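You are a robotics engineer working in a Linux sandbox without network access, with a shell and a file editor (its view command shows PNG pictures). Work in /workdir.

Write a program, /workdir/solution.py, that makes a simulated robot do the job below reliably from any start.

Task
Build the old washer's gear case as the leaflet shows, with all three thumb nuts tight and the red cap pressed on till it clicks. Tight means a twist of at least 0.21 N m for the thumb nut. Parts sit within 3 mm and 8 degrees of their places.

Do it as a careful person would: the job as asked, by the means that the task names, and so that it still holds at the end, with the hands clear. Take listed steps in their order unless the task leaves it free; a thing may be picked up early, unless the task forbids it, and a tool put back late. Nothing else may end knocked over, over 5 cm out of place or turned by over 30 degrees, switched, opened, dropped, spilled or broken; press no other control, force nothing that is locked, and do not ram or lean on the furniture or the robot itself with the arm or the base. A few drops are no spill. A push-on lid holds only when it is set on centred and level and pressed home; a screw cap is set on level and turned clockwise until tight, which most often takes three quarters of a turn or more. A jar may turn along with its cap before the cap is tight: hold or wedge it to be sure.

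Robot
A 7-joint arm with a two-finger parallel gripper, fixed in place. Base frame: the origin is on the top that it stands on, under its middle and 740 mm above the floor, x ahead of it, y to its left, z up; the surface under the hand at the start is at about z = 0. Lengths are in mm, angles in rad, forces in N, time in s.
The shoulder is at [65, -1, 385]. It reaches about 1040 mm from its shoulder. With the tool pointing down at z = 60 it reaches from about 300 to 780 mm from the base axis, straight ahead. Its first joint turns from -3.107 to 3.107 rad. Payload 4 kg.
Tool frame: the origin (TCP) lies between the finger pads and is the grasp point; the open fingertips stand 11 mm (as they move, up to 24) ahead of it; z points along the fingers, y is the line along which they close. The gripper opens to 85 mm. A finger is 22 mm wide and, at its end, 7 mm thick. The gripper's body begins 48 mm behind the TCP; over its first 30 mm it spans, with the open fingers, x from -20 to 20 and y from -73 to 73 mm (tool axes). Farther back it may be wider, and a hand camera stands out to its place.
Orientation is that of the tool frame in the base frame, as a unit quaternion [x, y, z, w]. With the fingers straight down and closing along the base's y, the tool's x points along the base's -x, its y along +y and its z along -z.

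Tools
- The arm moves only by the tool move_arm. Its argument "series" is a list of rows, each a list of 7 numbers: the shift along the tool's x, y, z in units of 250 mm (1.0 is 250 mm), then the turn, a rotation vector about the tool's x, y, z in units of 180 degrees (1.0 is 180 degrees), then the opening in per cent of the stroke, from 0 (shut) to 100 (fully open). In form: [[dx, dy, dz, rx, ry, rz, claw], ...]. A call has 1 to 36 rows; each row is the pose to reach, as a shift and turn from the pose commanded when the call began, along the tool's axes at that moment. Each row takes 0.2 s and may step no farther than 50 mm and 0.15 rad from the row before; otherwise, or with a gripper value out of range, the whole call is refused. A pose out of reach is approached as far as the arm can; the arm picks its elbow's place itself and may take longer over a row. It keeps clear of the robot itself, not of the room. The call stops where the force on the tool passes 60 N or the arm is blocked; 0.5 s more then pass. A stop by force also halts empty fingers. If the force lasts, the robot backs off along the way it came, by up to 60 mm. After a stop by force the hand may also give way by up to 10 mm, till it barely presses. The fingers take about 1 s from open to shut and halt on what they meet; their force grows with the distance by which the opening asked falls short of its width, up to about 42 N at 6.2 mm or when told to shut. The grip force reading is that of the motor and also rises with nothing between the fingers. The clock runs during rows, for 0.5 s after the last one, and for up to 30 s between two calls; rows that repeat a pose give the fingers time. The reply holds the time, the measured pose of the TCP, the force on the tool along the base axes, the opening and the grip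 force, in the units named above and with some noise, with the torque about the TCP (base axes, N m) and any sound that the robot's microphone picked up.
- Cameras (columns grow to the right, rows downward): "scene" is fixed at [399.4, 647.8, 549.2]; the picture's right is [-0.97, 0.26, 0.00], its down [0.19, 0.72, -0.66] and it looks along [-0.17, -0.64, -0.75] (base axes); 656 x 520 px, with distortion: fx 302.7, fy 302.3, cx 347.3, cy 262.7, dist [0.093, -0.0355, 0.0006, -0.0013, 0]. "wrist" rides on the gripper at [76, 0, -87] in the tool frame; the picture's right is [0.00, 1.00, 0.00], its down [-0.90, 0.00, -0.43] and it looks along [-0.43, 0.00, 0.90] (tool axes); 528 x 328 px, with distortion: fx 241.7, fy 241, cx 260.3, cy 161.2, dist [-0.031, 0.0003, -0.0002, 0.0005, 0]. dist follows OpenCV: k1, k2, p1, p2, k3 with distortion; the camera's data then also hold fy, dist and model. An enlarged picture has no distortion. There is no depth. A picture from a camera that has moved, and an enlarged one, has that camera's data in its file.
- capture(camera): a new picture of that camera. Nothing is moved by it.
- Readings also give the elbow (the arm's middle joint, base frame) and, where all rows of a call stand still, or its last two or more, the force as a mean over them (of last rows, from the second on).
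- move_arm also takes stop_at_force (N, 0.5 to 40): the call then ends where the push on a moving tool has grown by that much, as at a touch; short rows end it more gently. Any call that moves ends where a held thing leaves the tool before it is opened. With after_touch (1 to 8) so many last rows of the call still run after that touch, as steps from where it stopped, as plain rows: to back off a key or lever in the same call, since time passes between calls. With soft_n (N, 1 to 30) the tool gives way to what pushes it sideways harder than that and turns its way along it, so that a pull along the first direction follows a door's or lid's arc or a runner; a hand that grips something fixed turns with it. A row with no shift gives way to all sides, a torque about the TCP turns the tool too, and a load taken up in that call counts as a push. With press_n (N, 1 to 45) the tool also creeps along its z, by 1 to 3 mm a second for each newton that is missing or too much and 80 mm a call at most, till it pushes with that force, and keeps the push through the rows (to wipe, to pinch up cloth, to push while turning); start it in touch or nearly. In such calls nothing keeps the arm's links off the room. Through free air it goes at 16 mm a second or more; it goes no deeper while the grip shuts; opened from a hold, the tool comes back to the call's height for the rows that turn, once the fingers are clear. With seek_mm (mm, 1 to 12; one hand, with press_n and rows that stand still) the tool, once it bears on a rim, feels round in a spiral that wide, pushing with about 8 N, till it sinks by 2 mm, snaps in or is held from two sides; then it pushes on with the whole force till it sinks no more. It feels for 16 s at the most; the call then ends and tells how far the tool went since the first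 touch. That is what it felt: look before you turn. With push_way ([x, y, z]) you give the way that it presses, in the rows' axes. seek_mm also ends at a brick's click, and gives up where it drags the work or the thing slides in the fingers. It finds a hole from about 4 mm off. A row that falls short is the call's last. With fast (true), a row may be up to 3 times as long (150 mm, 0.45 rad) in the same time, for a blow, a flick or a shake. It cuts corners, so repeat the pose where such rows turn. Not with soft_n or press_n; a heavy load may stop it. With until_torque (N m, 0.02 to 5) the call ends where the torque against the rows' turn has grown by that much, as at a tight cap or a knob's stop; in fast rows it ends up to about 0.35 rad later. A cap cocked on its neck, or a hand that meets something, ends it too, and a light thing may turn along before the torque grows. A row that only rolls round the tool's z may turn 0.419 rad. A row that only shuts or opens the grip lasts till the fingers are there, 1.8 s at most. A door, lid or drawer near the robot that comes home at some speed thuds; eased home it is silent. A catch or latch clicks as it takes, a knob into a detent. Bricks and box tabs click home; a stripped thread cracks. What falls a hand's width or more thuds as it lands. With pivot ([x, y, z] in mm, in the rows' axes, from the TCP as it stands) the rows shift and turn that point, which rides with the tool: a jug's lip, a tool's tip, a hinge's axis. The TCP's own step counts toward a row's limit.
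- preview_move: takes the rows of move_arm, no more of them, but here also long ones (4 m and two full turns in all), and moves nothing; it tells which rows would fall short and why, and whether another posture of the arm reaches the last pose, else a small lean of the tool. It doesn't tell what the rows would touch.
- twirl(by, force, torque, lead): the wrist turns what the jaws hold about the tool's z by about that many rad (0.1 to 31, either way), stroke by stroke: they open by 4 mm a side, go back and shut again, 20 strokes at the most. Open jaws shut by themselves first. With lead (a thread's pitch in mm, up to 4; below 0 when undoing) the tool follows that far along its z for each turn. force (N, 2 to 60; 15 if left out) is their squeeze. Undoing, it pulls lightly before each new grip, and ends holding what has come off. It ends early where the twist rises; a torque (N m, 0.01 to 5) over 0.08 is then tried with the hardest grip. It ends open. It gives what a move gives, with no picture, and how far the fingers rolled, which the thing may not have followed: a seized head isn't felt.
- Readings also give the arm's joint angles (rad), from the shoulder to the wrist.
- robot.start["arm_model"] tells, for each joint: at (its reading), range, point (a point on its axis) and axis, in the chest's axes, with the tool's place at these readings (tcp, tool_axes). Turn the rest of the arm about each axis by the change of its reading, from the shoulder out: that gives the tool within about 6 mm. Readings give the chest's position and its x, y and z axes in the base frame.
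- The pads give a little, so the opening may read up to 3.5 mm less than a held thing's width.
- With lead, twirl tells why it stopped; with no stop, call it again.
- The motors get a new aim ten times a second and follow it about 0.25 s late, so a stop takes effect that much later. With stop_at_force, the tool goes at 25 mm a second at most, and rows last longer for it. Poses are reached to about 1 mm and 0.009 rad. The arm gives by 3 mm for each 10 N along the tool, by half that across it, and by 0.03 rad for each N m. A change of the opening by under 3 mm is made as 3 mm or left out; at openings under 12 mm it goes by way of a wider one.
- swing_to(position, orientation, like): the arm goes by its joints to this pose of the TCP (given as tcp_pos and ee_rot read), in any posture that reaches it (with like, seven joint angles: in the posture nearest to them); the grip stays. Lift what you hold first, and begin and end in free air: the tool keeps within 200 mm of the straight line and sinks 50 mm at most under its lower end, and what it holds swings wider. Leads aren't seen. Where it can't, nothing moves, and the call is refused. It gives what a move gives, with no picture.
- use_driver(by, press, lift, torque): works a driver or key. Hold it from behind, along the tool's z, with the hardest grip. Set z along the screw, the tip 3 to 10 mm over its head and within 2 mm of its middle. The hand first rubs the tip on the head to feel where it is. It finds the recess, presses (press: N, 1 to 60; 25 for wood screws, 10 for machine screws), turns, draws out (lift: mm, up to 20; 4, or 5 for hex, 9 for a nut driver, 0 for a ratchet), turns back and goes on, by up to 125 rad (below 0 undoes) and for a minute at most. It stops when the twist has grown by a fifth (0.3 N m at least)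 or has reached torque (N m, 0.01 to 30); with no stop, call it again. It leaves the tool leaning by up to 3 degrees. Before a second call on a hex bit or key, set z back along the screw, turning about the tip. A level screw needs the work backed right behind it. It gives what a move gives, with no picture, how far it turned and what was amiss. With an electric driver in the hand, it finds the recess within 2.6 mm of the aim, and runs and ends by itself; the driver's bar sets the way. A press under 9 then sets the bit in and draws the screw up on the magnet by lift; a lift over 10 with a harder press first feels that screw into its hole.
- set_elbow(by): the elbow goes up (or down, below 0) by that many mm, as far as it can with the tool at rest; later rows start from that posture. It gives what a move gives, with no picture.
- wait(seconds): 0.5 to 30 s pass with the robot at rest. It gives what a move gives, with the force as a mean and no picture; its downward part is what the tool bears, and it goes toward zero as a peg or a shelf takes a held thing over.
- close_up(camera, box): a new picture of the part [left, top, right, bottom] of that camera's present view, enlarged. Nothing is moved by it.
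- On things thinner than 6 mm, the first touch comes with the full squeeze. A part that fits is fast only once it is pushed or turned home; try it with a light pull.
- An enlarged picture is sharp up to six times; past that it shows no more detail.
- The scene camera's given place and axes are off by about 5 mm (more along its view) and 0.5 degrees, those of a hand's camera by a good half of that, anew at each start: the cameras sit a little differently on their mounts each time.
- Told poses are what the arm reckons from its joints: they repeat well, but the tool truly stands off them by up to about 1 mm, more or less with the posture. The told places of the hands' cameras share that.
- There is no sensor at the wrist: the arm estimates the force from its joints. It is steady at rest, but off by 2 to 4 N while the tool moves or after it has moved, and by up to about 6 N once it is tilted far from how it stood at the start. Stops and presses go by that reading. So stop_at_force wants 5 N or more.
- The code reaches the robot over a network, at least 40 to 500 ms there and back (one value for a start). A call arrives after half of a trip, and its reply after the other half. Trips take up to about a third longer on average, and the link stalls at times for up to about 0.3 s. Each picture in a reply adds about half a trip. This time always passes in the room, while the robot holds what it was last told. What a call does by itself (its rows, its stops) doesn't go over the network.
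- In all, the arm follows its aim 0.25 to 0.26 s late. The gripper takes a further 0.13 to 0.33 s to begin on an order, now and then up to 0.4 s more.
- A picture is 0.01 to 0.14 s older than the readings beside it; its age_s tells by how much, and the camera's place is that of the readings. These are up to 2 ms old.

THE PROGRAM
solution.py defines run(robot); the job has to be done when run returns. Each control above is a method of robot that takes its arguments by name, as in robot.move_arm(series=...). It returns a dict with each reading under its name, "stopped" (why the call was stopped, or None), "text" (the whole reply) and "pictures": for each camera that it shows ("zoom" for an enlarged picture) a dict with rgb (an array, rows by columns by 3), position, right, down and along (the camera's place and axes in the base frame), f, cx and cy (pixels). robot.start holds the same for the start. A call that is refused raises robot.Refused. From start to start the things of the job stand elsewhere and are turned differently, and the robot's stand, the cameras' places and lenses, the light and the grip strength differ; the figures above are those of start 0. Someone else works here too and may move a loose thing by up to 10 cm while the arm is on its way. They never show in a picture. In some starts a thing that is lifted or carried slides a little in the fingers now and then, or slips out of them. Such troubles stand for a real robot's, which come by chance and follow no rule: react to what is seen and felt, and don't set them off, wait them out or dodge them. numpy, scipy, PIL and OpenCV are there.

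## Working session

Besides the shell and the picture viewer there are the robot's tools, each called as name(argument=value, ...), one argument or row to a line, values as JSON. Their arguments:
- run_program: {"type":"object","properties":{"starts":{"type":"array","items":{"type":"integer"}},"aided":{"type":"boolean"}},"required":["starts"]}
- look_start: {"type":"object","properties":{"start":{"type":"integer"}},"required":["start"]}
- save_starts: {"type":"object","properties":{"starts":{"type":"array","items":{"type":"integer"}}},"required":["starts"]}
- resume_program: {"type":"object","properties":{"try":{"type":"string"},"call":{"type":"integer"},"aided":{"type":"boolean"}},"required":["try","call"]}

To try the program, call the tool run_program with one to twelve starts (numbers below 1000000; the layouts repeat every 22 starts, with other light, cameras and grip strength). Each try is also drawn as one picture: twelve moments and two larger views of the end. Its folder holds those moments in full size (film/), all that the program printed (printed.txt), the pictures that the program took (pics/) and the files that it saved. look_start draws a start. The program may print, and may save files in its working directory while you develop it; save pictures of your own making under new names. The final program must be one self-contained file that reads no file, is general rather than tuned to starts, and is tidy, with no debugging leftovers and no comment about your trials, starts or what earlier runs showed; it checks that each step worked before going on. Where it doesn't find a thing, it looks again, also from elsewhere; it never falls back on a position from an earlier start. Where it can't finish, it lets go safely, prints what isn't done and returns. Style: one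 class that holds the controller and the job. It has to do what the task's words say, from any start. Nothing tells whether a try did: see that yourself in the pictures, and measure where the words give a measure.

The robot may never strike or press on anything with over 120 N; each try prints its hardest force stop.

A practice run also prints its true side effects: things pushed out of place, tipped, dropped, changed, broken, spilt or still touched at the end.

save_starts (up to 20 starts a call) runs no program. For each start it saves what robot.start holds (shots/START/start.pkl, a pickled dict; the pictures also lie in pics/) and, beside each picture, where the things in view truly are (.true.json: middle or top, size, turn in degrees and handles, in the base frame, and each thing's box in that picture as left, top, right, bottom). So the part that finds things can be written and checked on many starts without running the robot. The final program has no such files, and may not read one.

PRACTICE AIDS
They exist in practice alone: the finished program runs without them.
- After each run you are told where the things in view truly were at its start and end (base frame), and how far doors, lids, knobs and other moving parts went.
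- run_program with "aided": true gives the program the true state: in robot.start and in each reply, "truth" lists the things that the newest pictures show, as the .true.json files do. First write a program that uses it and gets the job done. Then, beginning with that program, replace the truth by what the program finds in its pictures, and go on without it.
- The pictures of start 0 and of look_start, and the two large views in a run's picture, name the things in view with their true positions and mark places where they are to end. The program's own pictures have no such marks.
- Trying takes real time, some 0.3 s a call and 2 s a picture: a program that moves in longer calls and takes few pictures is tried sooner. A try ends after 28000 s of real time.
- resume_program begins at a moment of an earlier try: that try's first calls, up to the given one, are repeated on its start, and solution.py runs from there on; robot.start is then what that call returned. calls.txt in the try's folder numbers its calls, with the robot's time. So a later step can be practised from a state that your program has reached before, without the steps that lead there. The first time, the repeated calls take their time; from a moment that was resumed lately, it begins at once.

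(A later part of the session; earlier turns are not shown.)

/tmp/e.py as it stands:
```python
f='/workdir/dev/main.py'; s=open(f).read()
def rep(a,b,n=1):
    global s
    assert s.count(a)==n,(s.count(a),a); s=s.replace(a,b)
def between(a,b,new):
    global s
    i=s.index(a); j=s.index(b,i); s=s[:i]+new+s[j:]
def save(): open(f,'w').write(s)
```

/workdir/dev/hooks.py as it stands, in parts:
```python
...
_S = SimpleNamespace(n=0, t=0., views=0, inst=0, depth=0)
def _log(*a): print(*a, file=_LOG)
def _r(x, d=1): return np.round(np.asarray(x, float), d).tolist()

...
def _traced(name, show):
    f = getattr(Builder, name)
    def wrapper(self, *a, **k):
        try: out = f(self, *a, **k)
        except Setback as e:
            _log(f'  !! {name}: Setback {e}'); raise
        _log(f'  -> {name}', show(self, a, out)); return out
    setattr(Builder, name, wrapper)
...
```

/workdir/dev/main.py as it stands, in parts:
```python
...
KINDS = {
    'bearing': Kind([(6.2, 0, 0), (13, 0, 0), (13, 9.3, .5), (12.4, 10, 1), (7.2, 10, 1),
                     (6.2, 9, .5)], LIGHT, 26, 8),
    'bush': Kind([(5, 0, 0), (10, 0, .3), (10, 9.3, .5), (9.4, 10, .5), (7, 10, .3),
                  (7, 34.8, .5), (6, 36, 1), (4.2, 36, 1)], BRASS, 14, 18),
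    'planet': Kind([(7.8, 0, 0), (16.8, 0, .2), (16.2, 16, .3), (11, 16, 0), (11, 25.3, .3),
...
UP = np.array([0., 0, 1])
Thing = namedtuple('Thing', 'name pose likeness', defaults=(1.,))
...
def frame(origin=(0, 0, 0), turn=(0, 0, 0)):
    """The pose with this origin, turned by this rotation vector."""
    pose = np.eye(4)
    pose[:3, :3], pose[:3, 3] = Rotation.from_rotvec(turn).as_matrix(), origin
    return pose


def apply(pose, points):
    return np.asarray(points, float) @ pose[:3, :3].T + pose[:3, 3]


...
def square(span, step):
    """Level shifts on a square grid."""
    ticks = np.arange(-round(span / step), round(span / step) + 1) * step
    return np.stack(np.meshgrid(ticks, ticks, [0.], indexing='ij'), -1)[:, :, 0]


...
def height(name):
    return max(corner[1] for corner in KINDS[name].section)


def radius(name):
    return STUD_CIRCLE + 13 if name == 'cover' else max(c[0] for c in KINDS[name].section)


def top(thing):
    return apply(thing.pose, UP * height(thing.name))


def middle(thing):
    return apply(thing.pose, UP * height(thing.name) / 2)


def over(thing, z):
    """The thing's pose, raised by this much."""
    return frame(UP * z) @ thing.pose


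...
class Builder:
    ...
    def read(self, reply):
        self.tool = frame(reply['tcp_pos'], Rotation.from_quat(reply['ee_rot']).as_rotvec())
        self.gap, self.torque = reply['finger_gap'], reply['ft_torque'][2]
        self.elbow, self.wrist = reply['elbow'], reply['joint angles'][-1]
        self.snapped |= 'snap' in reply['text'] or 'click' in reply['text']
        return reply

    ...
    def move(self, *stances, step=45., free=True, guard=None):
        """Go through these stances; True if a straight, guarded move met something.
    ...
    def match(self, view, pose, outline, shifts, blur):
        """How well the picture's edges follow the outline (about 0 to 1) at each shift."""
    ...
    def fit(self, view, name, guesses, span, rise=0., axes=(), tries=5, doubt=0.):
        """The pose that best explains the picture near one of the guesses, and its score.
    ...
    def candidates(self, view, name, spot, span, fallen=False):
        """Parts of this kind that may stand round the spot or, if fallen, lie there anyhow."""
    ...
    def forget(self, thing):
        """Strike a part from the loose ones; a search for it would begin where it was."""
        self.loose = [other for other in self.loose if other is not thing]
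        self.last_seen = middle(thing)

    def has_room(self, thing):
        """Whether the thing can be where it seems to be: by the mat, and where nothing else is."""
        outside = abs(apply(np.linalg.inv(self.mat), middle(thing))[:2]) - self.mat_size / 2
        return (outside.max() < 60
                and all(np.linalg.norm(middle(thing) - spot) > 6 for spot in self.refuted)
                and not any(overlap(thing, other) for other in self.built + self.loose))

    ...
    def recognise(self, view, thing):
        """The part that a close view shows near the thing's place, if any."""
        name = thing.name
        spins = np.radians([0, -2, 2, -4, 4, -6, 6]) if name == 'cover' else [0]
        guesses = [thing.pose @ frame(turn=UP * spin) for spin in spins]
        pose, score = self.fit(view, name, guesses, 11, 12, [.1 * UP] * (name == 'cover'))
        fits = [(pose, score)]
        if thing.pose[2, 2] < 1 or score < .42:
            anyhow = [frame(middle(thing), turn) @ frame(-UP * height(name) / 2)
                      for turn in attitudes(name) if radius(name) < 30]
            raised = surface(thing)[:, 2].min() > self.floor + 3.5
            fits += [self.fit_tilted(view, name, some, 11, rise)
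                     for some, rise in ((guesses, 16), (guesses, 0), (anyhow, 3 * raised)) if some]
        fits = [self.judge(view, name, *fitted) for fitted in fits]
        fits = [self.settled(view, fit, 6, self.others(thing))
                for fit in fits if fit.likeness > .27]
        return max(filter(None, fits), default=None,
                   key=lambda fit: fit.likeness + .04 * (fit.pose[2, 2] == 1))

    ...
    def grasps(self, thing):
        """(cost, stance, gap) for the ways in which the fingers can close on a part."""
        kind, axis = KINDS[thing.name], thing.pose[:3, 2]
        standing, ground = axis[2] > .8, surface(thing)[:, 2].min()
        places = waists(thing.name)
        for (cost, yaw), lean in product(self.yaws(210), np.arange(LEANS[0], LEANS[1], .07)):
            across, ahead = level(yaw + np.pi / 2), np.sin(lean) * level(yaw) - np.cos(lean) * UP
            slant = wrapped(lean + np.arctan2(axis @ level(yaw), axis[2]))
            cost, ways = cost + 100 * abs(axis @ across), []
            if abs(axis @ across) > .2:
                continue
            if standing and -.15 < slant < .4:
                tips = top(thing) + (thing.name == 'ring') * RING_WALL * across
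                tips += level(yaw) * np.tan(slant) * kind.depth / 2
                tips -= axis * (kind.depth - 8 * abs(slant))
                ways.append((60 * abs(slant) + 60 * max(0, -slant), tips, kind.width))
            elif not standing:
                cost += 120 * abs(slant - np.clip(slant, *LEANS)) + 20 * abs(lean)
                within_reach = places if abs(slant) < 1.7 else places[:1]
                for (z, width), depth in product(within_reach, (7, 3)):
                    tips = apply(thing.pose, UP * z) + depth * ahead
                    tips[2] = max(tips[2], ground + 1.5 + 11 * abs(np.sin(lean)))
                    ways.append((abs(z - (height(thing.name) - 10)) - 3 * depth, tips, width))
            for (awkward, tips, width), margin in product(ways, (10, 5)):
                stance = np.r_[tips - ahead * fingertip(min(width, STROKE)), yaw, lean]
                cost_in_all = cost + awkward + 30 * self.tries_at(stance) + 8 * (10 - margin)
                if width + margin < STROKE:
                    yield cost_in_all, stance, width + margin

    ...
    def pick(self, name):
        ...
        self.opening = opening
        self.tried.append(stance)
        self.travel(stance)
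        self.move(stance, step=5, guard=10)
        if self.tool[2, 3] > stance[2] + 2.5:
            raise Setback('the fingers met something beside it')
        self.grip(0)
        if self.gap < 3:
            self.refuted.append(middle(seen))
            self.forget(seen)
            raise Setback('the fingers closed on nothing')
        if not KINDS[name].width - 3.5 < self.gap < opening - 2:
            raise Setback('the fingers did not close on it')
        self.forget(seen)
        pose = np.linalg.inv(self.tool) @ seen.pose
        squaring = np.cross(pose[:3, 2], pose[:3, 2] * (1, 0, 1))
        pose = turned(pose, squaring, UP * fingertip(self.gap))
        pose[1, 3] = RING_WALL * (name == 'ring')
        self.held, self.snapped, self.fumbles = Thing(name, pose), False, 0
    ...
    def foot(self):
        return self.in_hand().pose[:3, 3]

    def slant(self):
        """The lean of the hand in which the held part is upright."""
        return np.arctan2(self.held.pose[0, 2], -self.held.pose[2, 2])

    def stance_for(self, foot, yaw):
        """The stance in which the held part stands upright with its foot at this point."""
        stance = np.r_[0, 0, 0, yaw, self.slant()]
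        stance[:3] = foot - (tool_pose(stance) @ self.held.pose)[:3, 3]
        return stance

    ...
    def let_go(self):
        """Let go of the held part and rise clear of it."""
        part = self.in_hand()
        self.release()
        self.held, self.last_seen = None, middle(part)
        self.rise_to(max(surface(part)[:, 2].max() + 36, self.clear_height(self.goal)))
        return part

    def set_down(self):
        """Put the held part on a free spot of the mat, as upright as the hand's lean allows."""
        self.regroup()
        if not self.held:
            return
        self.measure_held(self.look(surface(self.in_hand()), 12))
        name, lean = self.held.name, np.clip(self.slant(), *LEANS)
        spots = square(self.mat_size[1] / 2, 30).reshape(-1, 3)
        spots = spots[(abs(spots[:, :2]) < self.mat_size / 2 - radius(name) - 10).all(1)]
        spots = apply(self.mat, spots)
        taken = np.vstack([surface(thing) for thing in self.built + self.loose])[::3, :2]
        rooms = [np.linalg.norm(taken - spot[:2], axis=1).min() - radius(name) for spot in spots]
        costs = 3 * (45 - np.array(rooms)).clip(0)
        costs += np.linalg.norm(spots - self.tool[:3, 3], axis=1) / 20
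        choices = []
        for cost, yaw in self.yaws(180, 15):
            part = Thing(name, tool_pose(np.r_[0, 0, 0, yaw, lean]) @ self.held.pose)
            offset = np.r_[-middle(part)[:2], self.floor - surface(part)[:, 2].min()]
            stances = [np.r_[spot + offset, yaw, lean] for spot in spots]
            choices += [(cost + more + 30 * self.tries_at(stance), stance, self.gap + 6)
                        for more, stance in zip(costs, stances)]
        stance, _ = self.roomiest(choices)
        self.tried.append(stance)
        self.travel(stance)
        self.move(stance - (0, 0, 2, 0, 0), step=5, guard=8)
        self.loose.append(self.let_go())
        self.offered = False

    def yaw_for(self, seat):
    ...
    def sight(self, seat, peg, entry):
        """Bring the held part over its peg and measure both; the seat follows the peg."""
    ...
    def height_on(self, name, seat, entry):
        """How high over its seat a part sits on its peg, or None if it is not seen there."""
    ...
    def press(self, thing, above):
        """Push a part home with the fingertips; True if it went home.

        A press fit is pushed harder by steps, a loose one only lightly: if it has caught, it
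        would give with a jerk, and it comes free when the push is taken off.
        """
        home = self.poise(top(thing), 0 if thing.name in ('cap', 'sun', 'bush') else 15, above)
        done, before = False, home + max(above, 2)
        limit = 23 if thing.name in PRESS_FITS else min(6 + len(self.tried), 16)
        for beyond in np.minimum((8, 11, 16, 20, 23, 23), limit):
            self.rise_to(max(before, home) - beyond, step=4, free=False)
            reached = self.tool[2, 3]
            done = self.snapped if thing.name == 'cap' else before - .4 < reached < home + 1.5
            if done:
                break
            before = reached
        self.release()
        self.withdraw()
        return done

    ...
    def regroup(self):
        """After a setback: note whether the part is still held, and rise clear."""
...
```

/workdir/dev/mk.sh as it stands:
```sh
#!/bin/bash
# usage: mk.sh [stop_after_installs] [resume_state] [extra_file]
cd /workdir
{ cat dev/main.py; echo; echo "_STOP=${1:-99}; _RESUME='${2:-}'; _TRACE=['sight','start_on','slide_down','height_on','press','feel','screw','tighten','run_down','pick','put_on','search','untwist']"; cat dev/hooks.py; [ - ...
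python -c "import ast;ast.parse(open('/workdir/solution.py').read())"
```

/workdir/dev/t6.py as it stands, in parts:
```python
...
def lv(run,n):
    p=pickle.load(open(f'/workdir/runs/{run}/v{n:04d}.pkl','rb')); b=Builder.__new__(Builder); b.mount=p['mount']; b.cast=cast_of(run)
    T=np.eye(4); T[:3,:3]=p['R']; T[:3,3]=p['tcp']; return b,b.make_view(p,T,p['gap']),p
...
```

View /tmp/a.png

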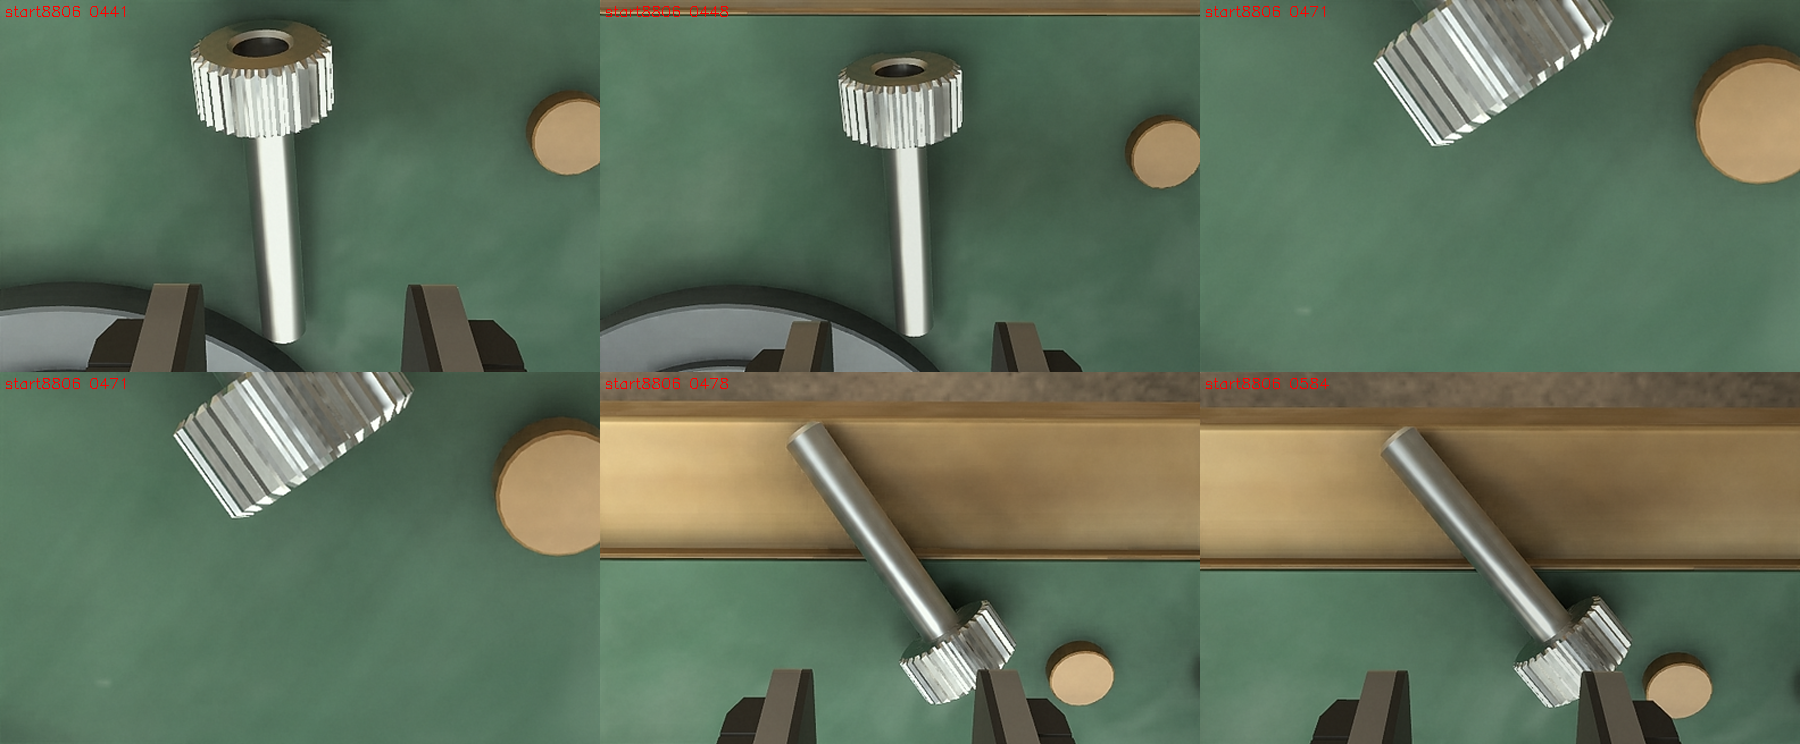

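```bash
cd /workdir; python - <<'E'
exec(open('/tmp/e.py').read())
rep("""            done = self.snapped if thing.name == 'cap' else before - .4 < reached < home + 1.5
""","""            stands = max(before - .4, home - 3) < reached < home + 1.5
            done = self.snapped if thing.name == 'cap' else stands
""")
rep('''    def has_room(self, thing):
        """Whether the thing can be where it seems to be: by the mat, and where nothing else is."""
        outside = abs(apply(np.linalg.inv(self.mat), middle(thing))[:2]) - self.mat_size / 2
        return (outside.max() < 60
''','''    def off_mat(self, points):
        """How far points lie beyond the mat's edge; below zero, within it."""
        return (abs(apply(np.linalg.inv(self.mat), points)[..., :2]) - self.mat_size / 2).max(-1)

    def has_room(self, thing):
        """Whether the thing can be where it seems to be: by the mat, and where nothing else is."""
        return (self.off_mat(middle(thing)) < 60
''')
rep("""                    ways.append((abs(z - (height(thing.name) - 10)) - 3 * depth, tips, width))
""","""                    awkward = abs(z - (height(thing.name) - 10)) + 70 * (self.off_mat(tips) > 0)
                    ways.append((awkward - 3 * depth, tips, width))
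""")
rep("""            self.refuted.append(middle(seen))
            self.forget(seen)
""","""            if seen.likeness < .36 or self.fumbles > 1:
                self.refuted.append(middle(seen))
            self.forget(seen)
""")
rep("""        spots = square(self.mat_size[1] / 2, 30).reshape(-1, 3)
        spots = spots[(abs(spots[:, :2]) < self.mat_size / 2 - radius(name) - 10).all(1)]
        spots = apply(self.mat, spots)
""","""        needed = max(radius(name), height(name) * (abs(self.slant() - lean) > .25))  # it may topple
        spots = apply(self.mat, square(self.mat_size[1] / 2, 30).reshape(-1, 3))
        spots = spots[self.off_mat(spots) < -needed - 10]
""")
rep(""".min() - radius(name) for spot in spots]""",""".min() - needed for spot in spots]""")
save()
E
cat > dev/t23.py <<'E'
import sys; sys.path.insert(0,'/workdir/dev')
from t19 import *
from multiprocessing import Pool
def locs(runs,name):
    for d in sorted(sum([glob.glob(f'/workdir/runs/{r}_start*') for r in runs],[])):
        run=d.split('/')[-1]; ns=[]
        try: L=open(d+'/log.txt').read().split('\n')
        except: continue
        for l in L:
            if l.startswith('#'):
                ns=ns+[int(l.split()[0][1:])] if 'look<locate' in l else []
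            m=re.match(r'  -> locate (\w+) (\S+) (\S+)(?: ax(\[.*?\]))? => (.*)',l)
            if m and m[1]==name and ns: yield run,ns,np.array(eval(m[2]),float),np.array(eval(m[4] or '[0,0,1.]')),m[5]
def job(e):
    run,ns,pos,ax,old=e; b,v,p=lv(run,ns[0]); b.floor=7.8; b.built=[];b.loose=[]; name=sys.argv[1]
    ax=ax/np.linalg.norm(ax); c=np.cross(UP,ax); turn=c/(np.linalg.norm(c)+1e-12)*np.arccos(ax[2])
    t=b.recognise(v,Thing(name,frame(pos,turn)))
    return f'{run[4:]} {ns} old {old} new '+(f'{t.pose[:3,3].round(1)} {t.likeness:.2f} ax {np.round(t.pose[:3,2],3).tolist()}' if t else 'None')
if __name__=='__main__':
    E=[e for e in locs(sys.argv[3:],sys.argv[1]) if (sys.argv[2]=='up')==(e[3][2]==1) and e[4]!='None']
    for o in Pool(2).map(job,E): print(o)
E
python dev/t23.py sun up 027
```

```text
start8800 [224] old sun 485,344,8 0.39 new [485.1 339.7   7.8] 0.42 ax [0.0, 0.0, 1.0]
start8800 [302, 303] old sun 232,423,9 0.35 new [232.2 418.    7.8] 0.37 ax [0.0, 0.0, 1.0]
start8800 [382] old sun 504,335,8 0.37 new [504.2 333.4   7.8] 0.41 ax [0.0, 0.0, 1.0]
start8801 [275] old sun 486,340,8 0.43 new [485.7 340.    7.8] 0.55 ax [0.0, 0.0, 1.0]
start8801 [353] old sun 258,228,8 0.38 new [258.3 230.7   7.8] 0.40 ax [0.0, 0.0, 1.0]
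start8801 [490] old sun 495,378,8 0.47 new [495.  375.8   7.8] 0.52 ax [0.0, 0.0, 1.0]
start8801 [552] old sun 438,491,8 0.44 new [437.8 487.1   7.8] 0.49 ax [0.0, 0.0, 1.0]
start8801 [590] old sun 259,265,8 0.44 new [259.2 265.3   7.8] 0.56 ax [0.0, 0.0, 1.0]
start8802 [241, 242] old sun 485,340,8 0.35 new [485.3 339.6   7.8] 0.44 ax [0.0, 0.0, 1.0]
start8802 [320, 321] old sun 258,239,8 0.36 new [258.3 236.8   7.8] 0.43 ax [0.0, 0.0, 1.0]
start8802 [399] old sun 498,358,8 0.41 new [497.9 355.    7.8] 0.45 ax [0.0, 0.0, 1.0]
start8803 [218] old sun 484,341,7 0.41 new [484.2 340.5   7.8] 0.50 ax [0.0, 0.0, 1.0]
start8803 [296] old sun 232,426,8 0.36 new [232.1 425.2   7.8] 0.37 ax [0.0, 0.0, 1.0]
start8803 [374, 375] old sun 503,336,12 0.55 new [503.  333.9   7.8] 0.41 ax [0.0, 0.0, 1.0]
start8804 [221] old sun 486,340,8 0.37 new [485.9 339.5   7.8] 0.47 ax [0.0, 0.0, 1.0]
start8804 [299] old sun 304,483,8 0.38 new [304.  480.    7.8] 0.41 ax [0.0, 0.0, 1.0]
start8804 [377, 378] old sun 394,474,8 0.31 new [393.7 475.6   7.8] 0.35 ax [0.0, 0.0, 1.0]
start8806 [204] old sun 485,340,8 0.44 new [485.4 339.7   7.8] 0.53 ax [0.0, 0.0, 1.0]
start8806 [282] old sun 291,480,8 0.42 new [291.6 476.8   7.8] 0.42 ax [0.0, 0.0, 1.0]
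start8806 [361] old sun 502,357,9 0.50 new [502.1 353.3   7.8] 0.54 ax [0.0, 0.0, 1.0]
start8806 [402] old sun 294,488,8 0.41 new [294.1 485.4   7.8] 0.51 ax [0.0, 0.0, 1.0]
start8806 [698, 699] old sun 482,405,8 0.50 new [482.7 404.9   7.8] 0.41 ax [0.0, 0.0, 1.0]
start8807 [214] old sun 485,339,7 0.44 new [485.2 339.2   7.8] 0.49 ax [0.0, 0.0, 1.0]
start8807 [292] old sun 254,233,9 0.37 new [254.  226.2   7.8] 0.42 ax [0.0, 0.0, 1.0]
start8807 [371] old sun 493,357,8 0.49 new [493.7 359.9   7.8] 0.49 ax [0.0, 0.0, 1.0]
start8808 [211] old sun 485,339,8 0.38 new [484.8 339.3   7.8] 0.50 ax [0.0, 0.0, 1.0]
start8808 [289] old sun 472,426,8 0.50 new [471.9 421.1   7.8] 0.56 ax [0.0, 0.0, 1.0]
start8808 [367] old sun 503,356,8 0.42 new [503.  355.2   7.8] 0.52 ax [0.0, 0.0, 1.0]
start8810 [236] old sun 485,340,8 0.37 new [485.3 340.1   7.8] 0.47 ax [0.0, 0.0, 1.0]
start8810 [314] old sun 264,230,8 0.36 new [264.5 229.9   7.8] 0.40 ax [0.0, 0.0, 1.0]
start8810 [392] old sun 502,350,8 0.40 new [502.2 350.5   7.8] 0.48 ax [0.0, 0.0, 1.0]
start8812 [197] old sun 484,339,7 0.40 new [484.3 339.7   7.8] 0.49 ax [0.0, 0.0, 1.0]
start8812 [276] old sun 259,225,7 0.42 new [259.2 228.1   7.8] 0.46 ax [0.0, 0.0, 1.0]
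start8814 [209, 210] old sun 486,342,8 0.35 new [484.9 340.1   7.8] 0.40 ax [0.0, 0.0, 1.0]
start8814 [288] old sun 450,443,8 0.39 new [450.1 446.1   7.8] 0.44 ax [0.0, 0.0, 1.0]
start8814 [366] old sun 241,449,8 0.45 new [240.4 445.7   7.8] 0.47 ax [0.0, 0.0, 1.0]
start8814 [424] old sun 449,464,8 0.38 new [449.  463.    7.8] 0.45 ax [0.0, 0.0, 1.0]
start8814 [486] old sun 240,452,8 0.45 new [240.1 448.6   7.8] 0.49 ax [0.0, 0.0, 1.0]
start8814 [548] old sun 510,359,8 0.36 new [510.3 355.8   7.8] 0.40 ax [0.0, 0.0, 1.0]
start8814 [614, 615] old sun 511,391,7 0.50 new [510.7 390.6   7.8] 0.40 ax [0.0, 0.0, 1.0]
```

```bash
cd /workdir; python - <<'E'
exec(open('/tmp/e.py').read())
rep("if thing.pose[2, 2] < 1 or score < .42:","if not is_upright(thing) or score < .42:")
rep(".04 * (fit.pose[2, 2] == 1))",".04 * is_upright(fit))")
rep('''def over(thing, z):''','''def is_upright(thing):
    return np.hypot(*thing.pose[:2, 2]) < 1e-6


def over(thing, z):''')
rep("""        needed = max(radius(name), height(name) * (abs(self.slant() - lean) > .25))  # it may topple
""","""        may_topple = abs(self.slant() - lean) > .25
        needed = max(radius(name), height(name) * may_topple)
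""")
rep("""        self.loose.append(self.let_go())
        self.offered = False
""","""        pose, self.offered = self.let_go().pose, False
        righted = frame(pose[:3, 3], UP * np.arctan2(pose[1, 0], pose[0, 0]))
        self.loose.append(Thing(name, pose if may_topple else righted))
""")
save()
E
python dev/t23.py sun lying 027 025 024 023 022 021 | cut -c1-170 | head -50
cat > dev/t24.py <<'E'
import sys; sys.path.insert(0,'/workdir/dev')
from t6 import *
out=[]
for d in sorted(glob.glob('/workdir/runs/02[57]_start*')):
    run=d.split('/')[-1]; vs=sorted(int(f[-8:-4]) for f in glob.glob(f'{d}/v*.pkl')); good=[0];bad=[0]
    if len(vs)<12: continue
    mount=lv(run,vs[10])[0].mount
    for n in vs[:3]:
        b,v,p=lv(run,n); b.built=[];b.loose=[];b.refuted=[]; b.floor=7.8; v.camera=v.told@mount
        for t in b.candidates(v,'sun',np.r_[p['tcp'][0],p['tcp'][1]-20,7.8],175):
            (good if np.linalg.norm(t.pose[:2,3]-(485,340))<6 else bad).append(round(float(t.likeness),2))
    out.append((max(good),max(bad)))
print(out)
E
python dev/t24.py
```

```text
start8801 [439] old sun 501,366,27 0.38 ax[0.31, 0.94, -0.16] new [500.4 365.6  25.7] 0.38 ax [0.316, 0.938, -0.143]
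start8801 [441] old sun 501,366,27 0.37 ax[0.31, 0.94, -0.16] new [500.8 366.3  27. ] 0.37 ax [0.309, 0.938, -0.16]
start8801 [451] old sun 509,371,24 0.39 ax[0.27, 0.96, -0.12] new [509.  370.6  24.3] 0.41 ax [0.27, 0.954, -0.127]
start8801 [453] old sun 509,371,27 0.41 ax[0.27, 0.95, -0.16] new [508.7 371.1  26.5] 0.41 ax [0.269, 0.951, -0.154]
start8801 [468] old sun 543,345,25 0.46 ax[-0.21, 0.97, -0.14] new [543.3 345.2  22.5] 0.42 ax [-0.208, 0.978, -0.01]
start8801 [470] old sun 543,347,27 0.44 ax[-0.22, 0.96, -0.16] new [543.4 346.2  25.8] 0.45 ax [-0.222, 0.964, -0.146]
start8806 [446] old sun 403,499,24 0.46 ax[0.06, -0.99, -0.11] new [403.  498.2  23.1] 0.42 ax [0.061, -0.994, -0.094]
start8806 [448] old sun 403,499,24 0.45 ax[0.06, -0.99, -0.1] new [403.2 498.4  23. ] 0.42 ax [0.058, -0.994, -0.088]
start8806 [476] old sun 443,482,27 0.40 ax[-0.58, 0.8, -0.16] new [442.4 481.2  23.2] 0.40 ax [-0.573, 0.814, -0.097]
start8806 [478] old sun 443,482,27 0.40 ax[-0.58, 0.8, -0.16] new [442.9 482.2  27. ] 0.47 ax [-0.579, 0.799, -0.16]
start8806 [504] old sun 449,485,24 0.41 ax[-0.62, 0.77, -0.1] new [448.8 485.   23.3] 0.41 ax [-0.624, 0.775, -0.101]
start8806 [581, 582] old sun 448,486,24 0.35 ax[-0.63, 0.76, -0.11] new [448.7 485.3  23. ] 0.41 ax [-0.631, 0.771, -0.085]
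start8806 [584] old sun 449,486,24 0.38 ax[-0.63, 0.76, -0.11] new [449.  485.3  23.4] 0.42 ax [-0.634, 0.765, -0.111]
start8806 [598, 599] old sun 527,483,29 0.27 ax[-0.04, 0.5, 0.87] new [528.6 471.6  15.6] 0.33 ax [-0.058, 0.532, 0.845]
start8806 [601, 602] old sun 529,484,40 0.31 ax[-0.04, 0.39, 0.92] new [530.4 467.9  14.3] 0.33 ax [-0.038, 0.441, 0.897]
start8806 [604, 605] old sun 530,473,20 0.31 ax[-0.03, 0.44, 0.9] new [529.4 469.7  14.5] 0.31 ax [-0.006, 0.454, 0.891]
start8806 [675] old sun 450,486,26 0.39 ax[-0.61, 0.78, -0.14] new [449.3 486.1  23. ] 0.44 ax [-0.609, 0.789, -0.085]
start8806 [677] old sun 450,486,27 0.38 ax[-0.61, 0.78, -0.15] new [449.5 486.3  25.4] 0.44 ax [-0.61, 0.78, -0.14]
start8812 [359, 360] old sun 509,360,23 0.35 ax[0.47, 0.88, -0.1] new [509.  361.   25.4] 0.35 ax [0.471, 0.871, -0.14]
start8812 [362] old sun 511,360,23 0.37 ax[0.45, 0.89, -0.11] new [509.8 360.4  23.2] 0.36 ax [0.473, 0.876, -0.091]
start8812 [380, 381] old sun 492,388,7 0.54 new None
[(0.55, 0.29), (0.55, 0.29), (0.43, 0.24), (0.47, 0.25), (0.55, 0.33), (0.55, 0.33), (0.49, 0.3), (0.53, 0.31), (0.56, 0.26), (0.57, 0.34), (0.53, 0.28), (0.59, 0.27), (0.51, 0.24), (0.51, 0.36), (0.51, 0.29), (0.49, 0.31), (0.51, 0.32), (0.59, 0.29), (0.55, 0.3), (0.5, 0.35), (0.54, 0.34), (0.55, 0.29), (0.51, 0.28)]
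```

```bash
cd /workdir; cat > dev/x_neg.py <<'E'

_inst3 = _install
def _install(self, name, seat, peg, entry=None):
    try:
        self.regroup(); self.opening = KINDS[name].width + 6
        _log('NEG', name, self.height_on(name, seat, top(peg)[2] if entry is None else entry))
    except Setback as e: print('neg', e)
    _S.trial = name == 'sun'
    return _inst3(self, name, seat, peg, entry)
_put0 = Builder.put_on
def _put(self, seat, peg, entry):
    if _S.trial:
        _S.trial = False
        for k in range(6):
            self.sight(seat, peg, entry); yaw = self.goal[3]; target = np.r_[seat[:2, 3], entry]; self.offered = True
            near = self.stance_for(target + 7 * UP, yaw)
            self.move(np.r_[near[:2], self.goal[2], near[3:]])
            self.move(near, step=5, guard=10); errs = []
            for _ in range(1 + 3 * (k % 2)):
                self.move(near - (0, 0, 5, 0, 0)); errs.append(_r((self.foot() - target)[:2]))
                if np.linalg.norm(errs[-1]) < .35: break
            self.move(self.stance_for(target - 4.5 * UP, yaw), step=3, free=False)
            _log('TRY', k, errs, _r(self.foot() - target), self.foot()[2] < entry - 1.2)
    return _put0(self, seat, peg, entry)
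Builder.put_on = _put
_traced('swung', lambda s, a, o: None if o is None else (_r(o[:3, 3], 2), _r(o[:2, 2], 3)))
E
dev/mk.sh 99 "" dev/x_neg.py; cp dev/main.py dev/main_v7.py; awk 'length>100' dev/main.py
```

```text
(no output)
```

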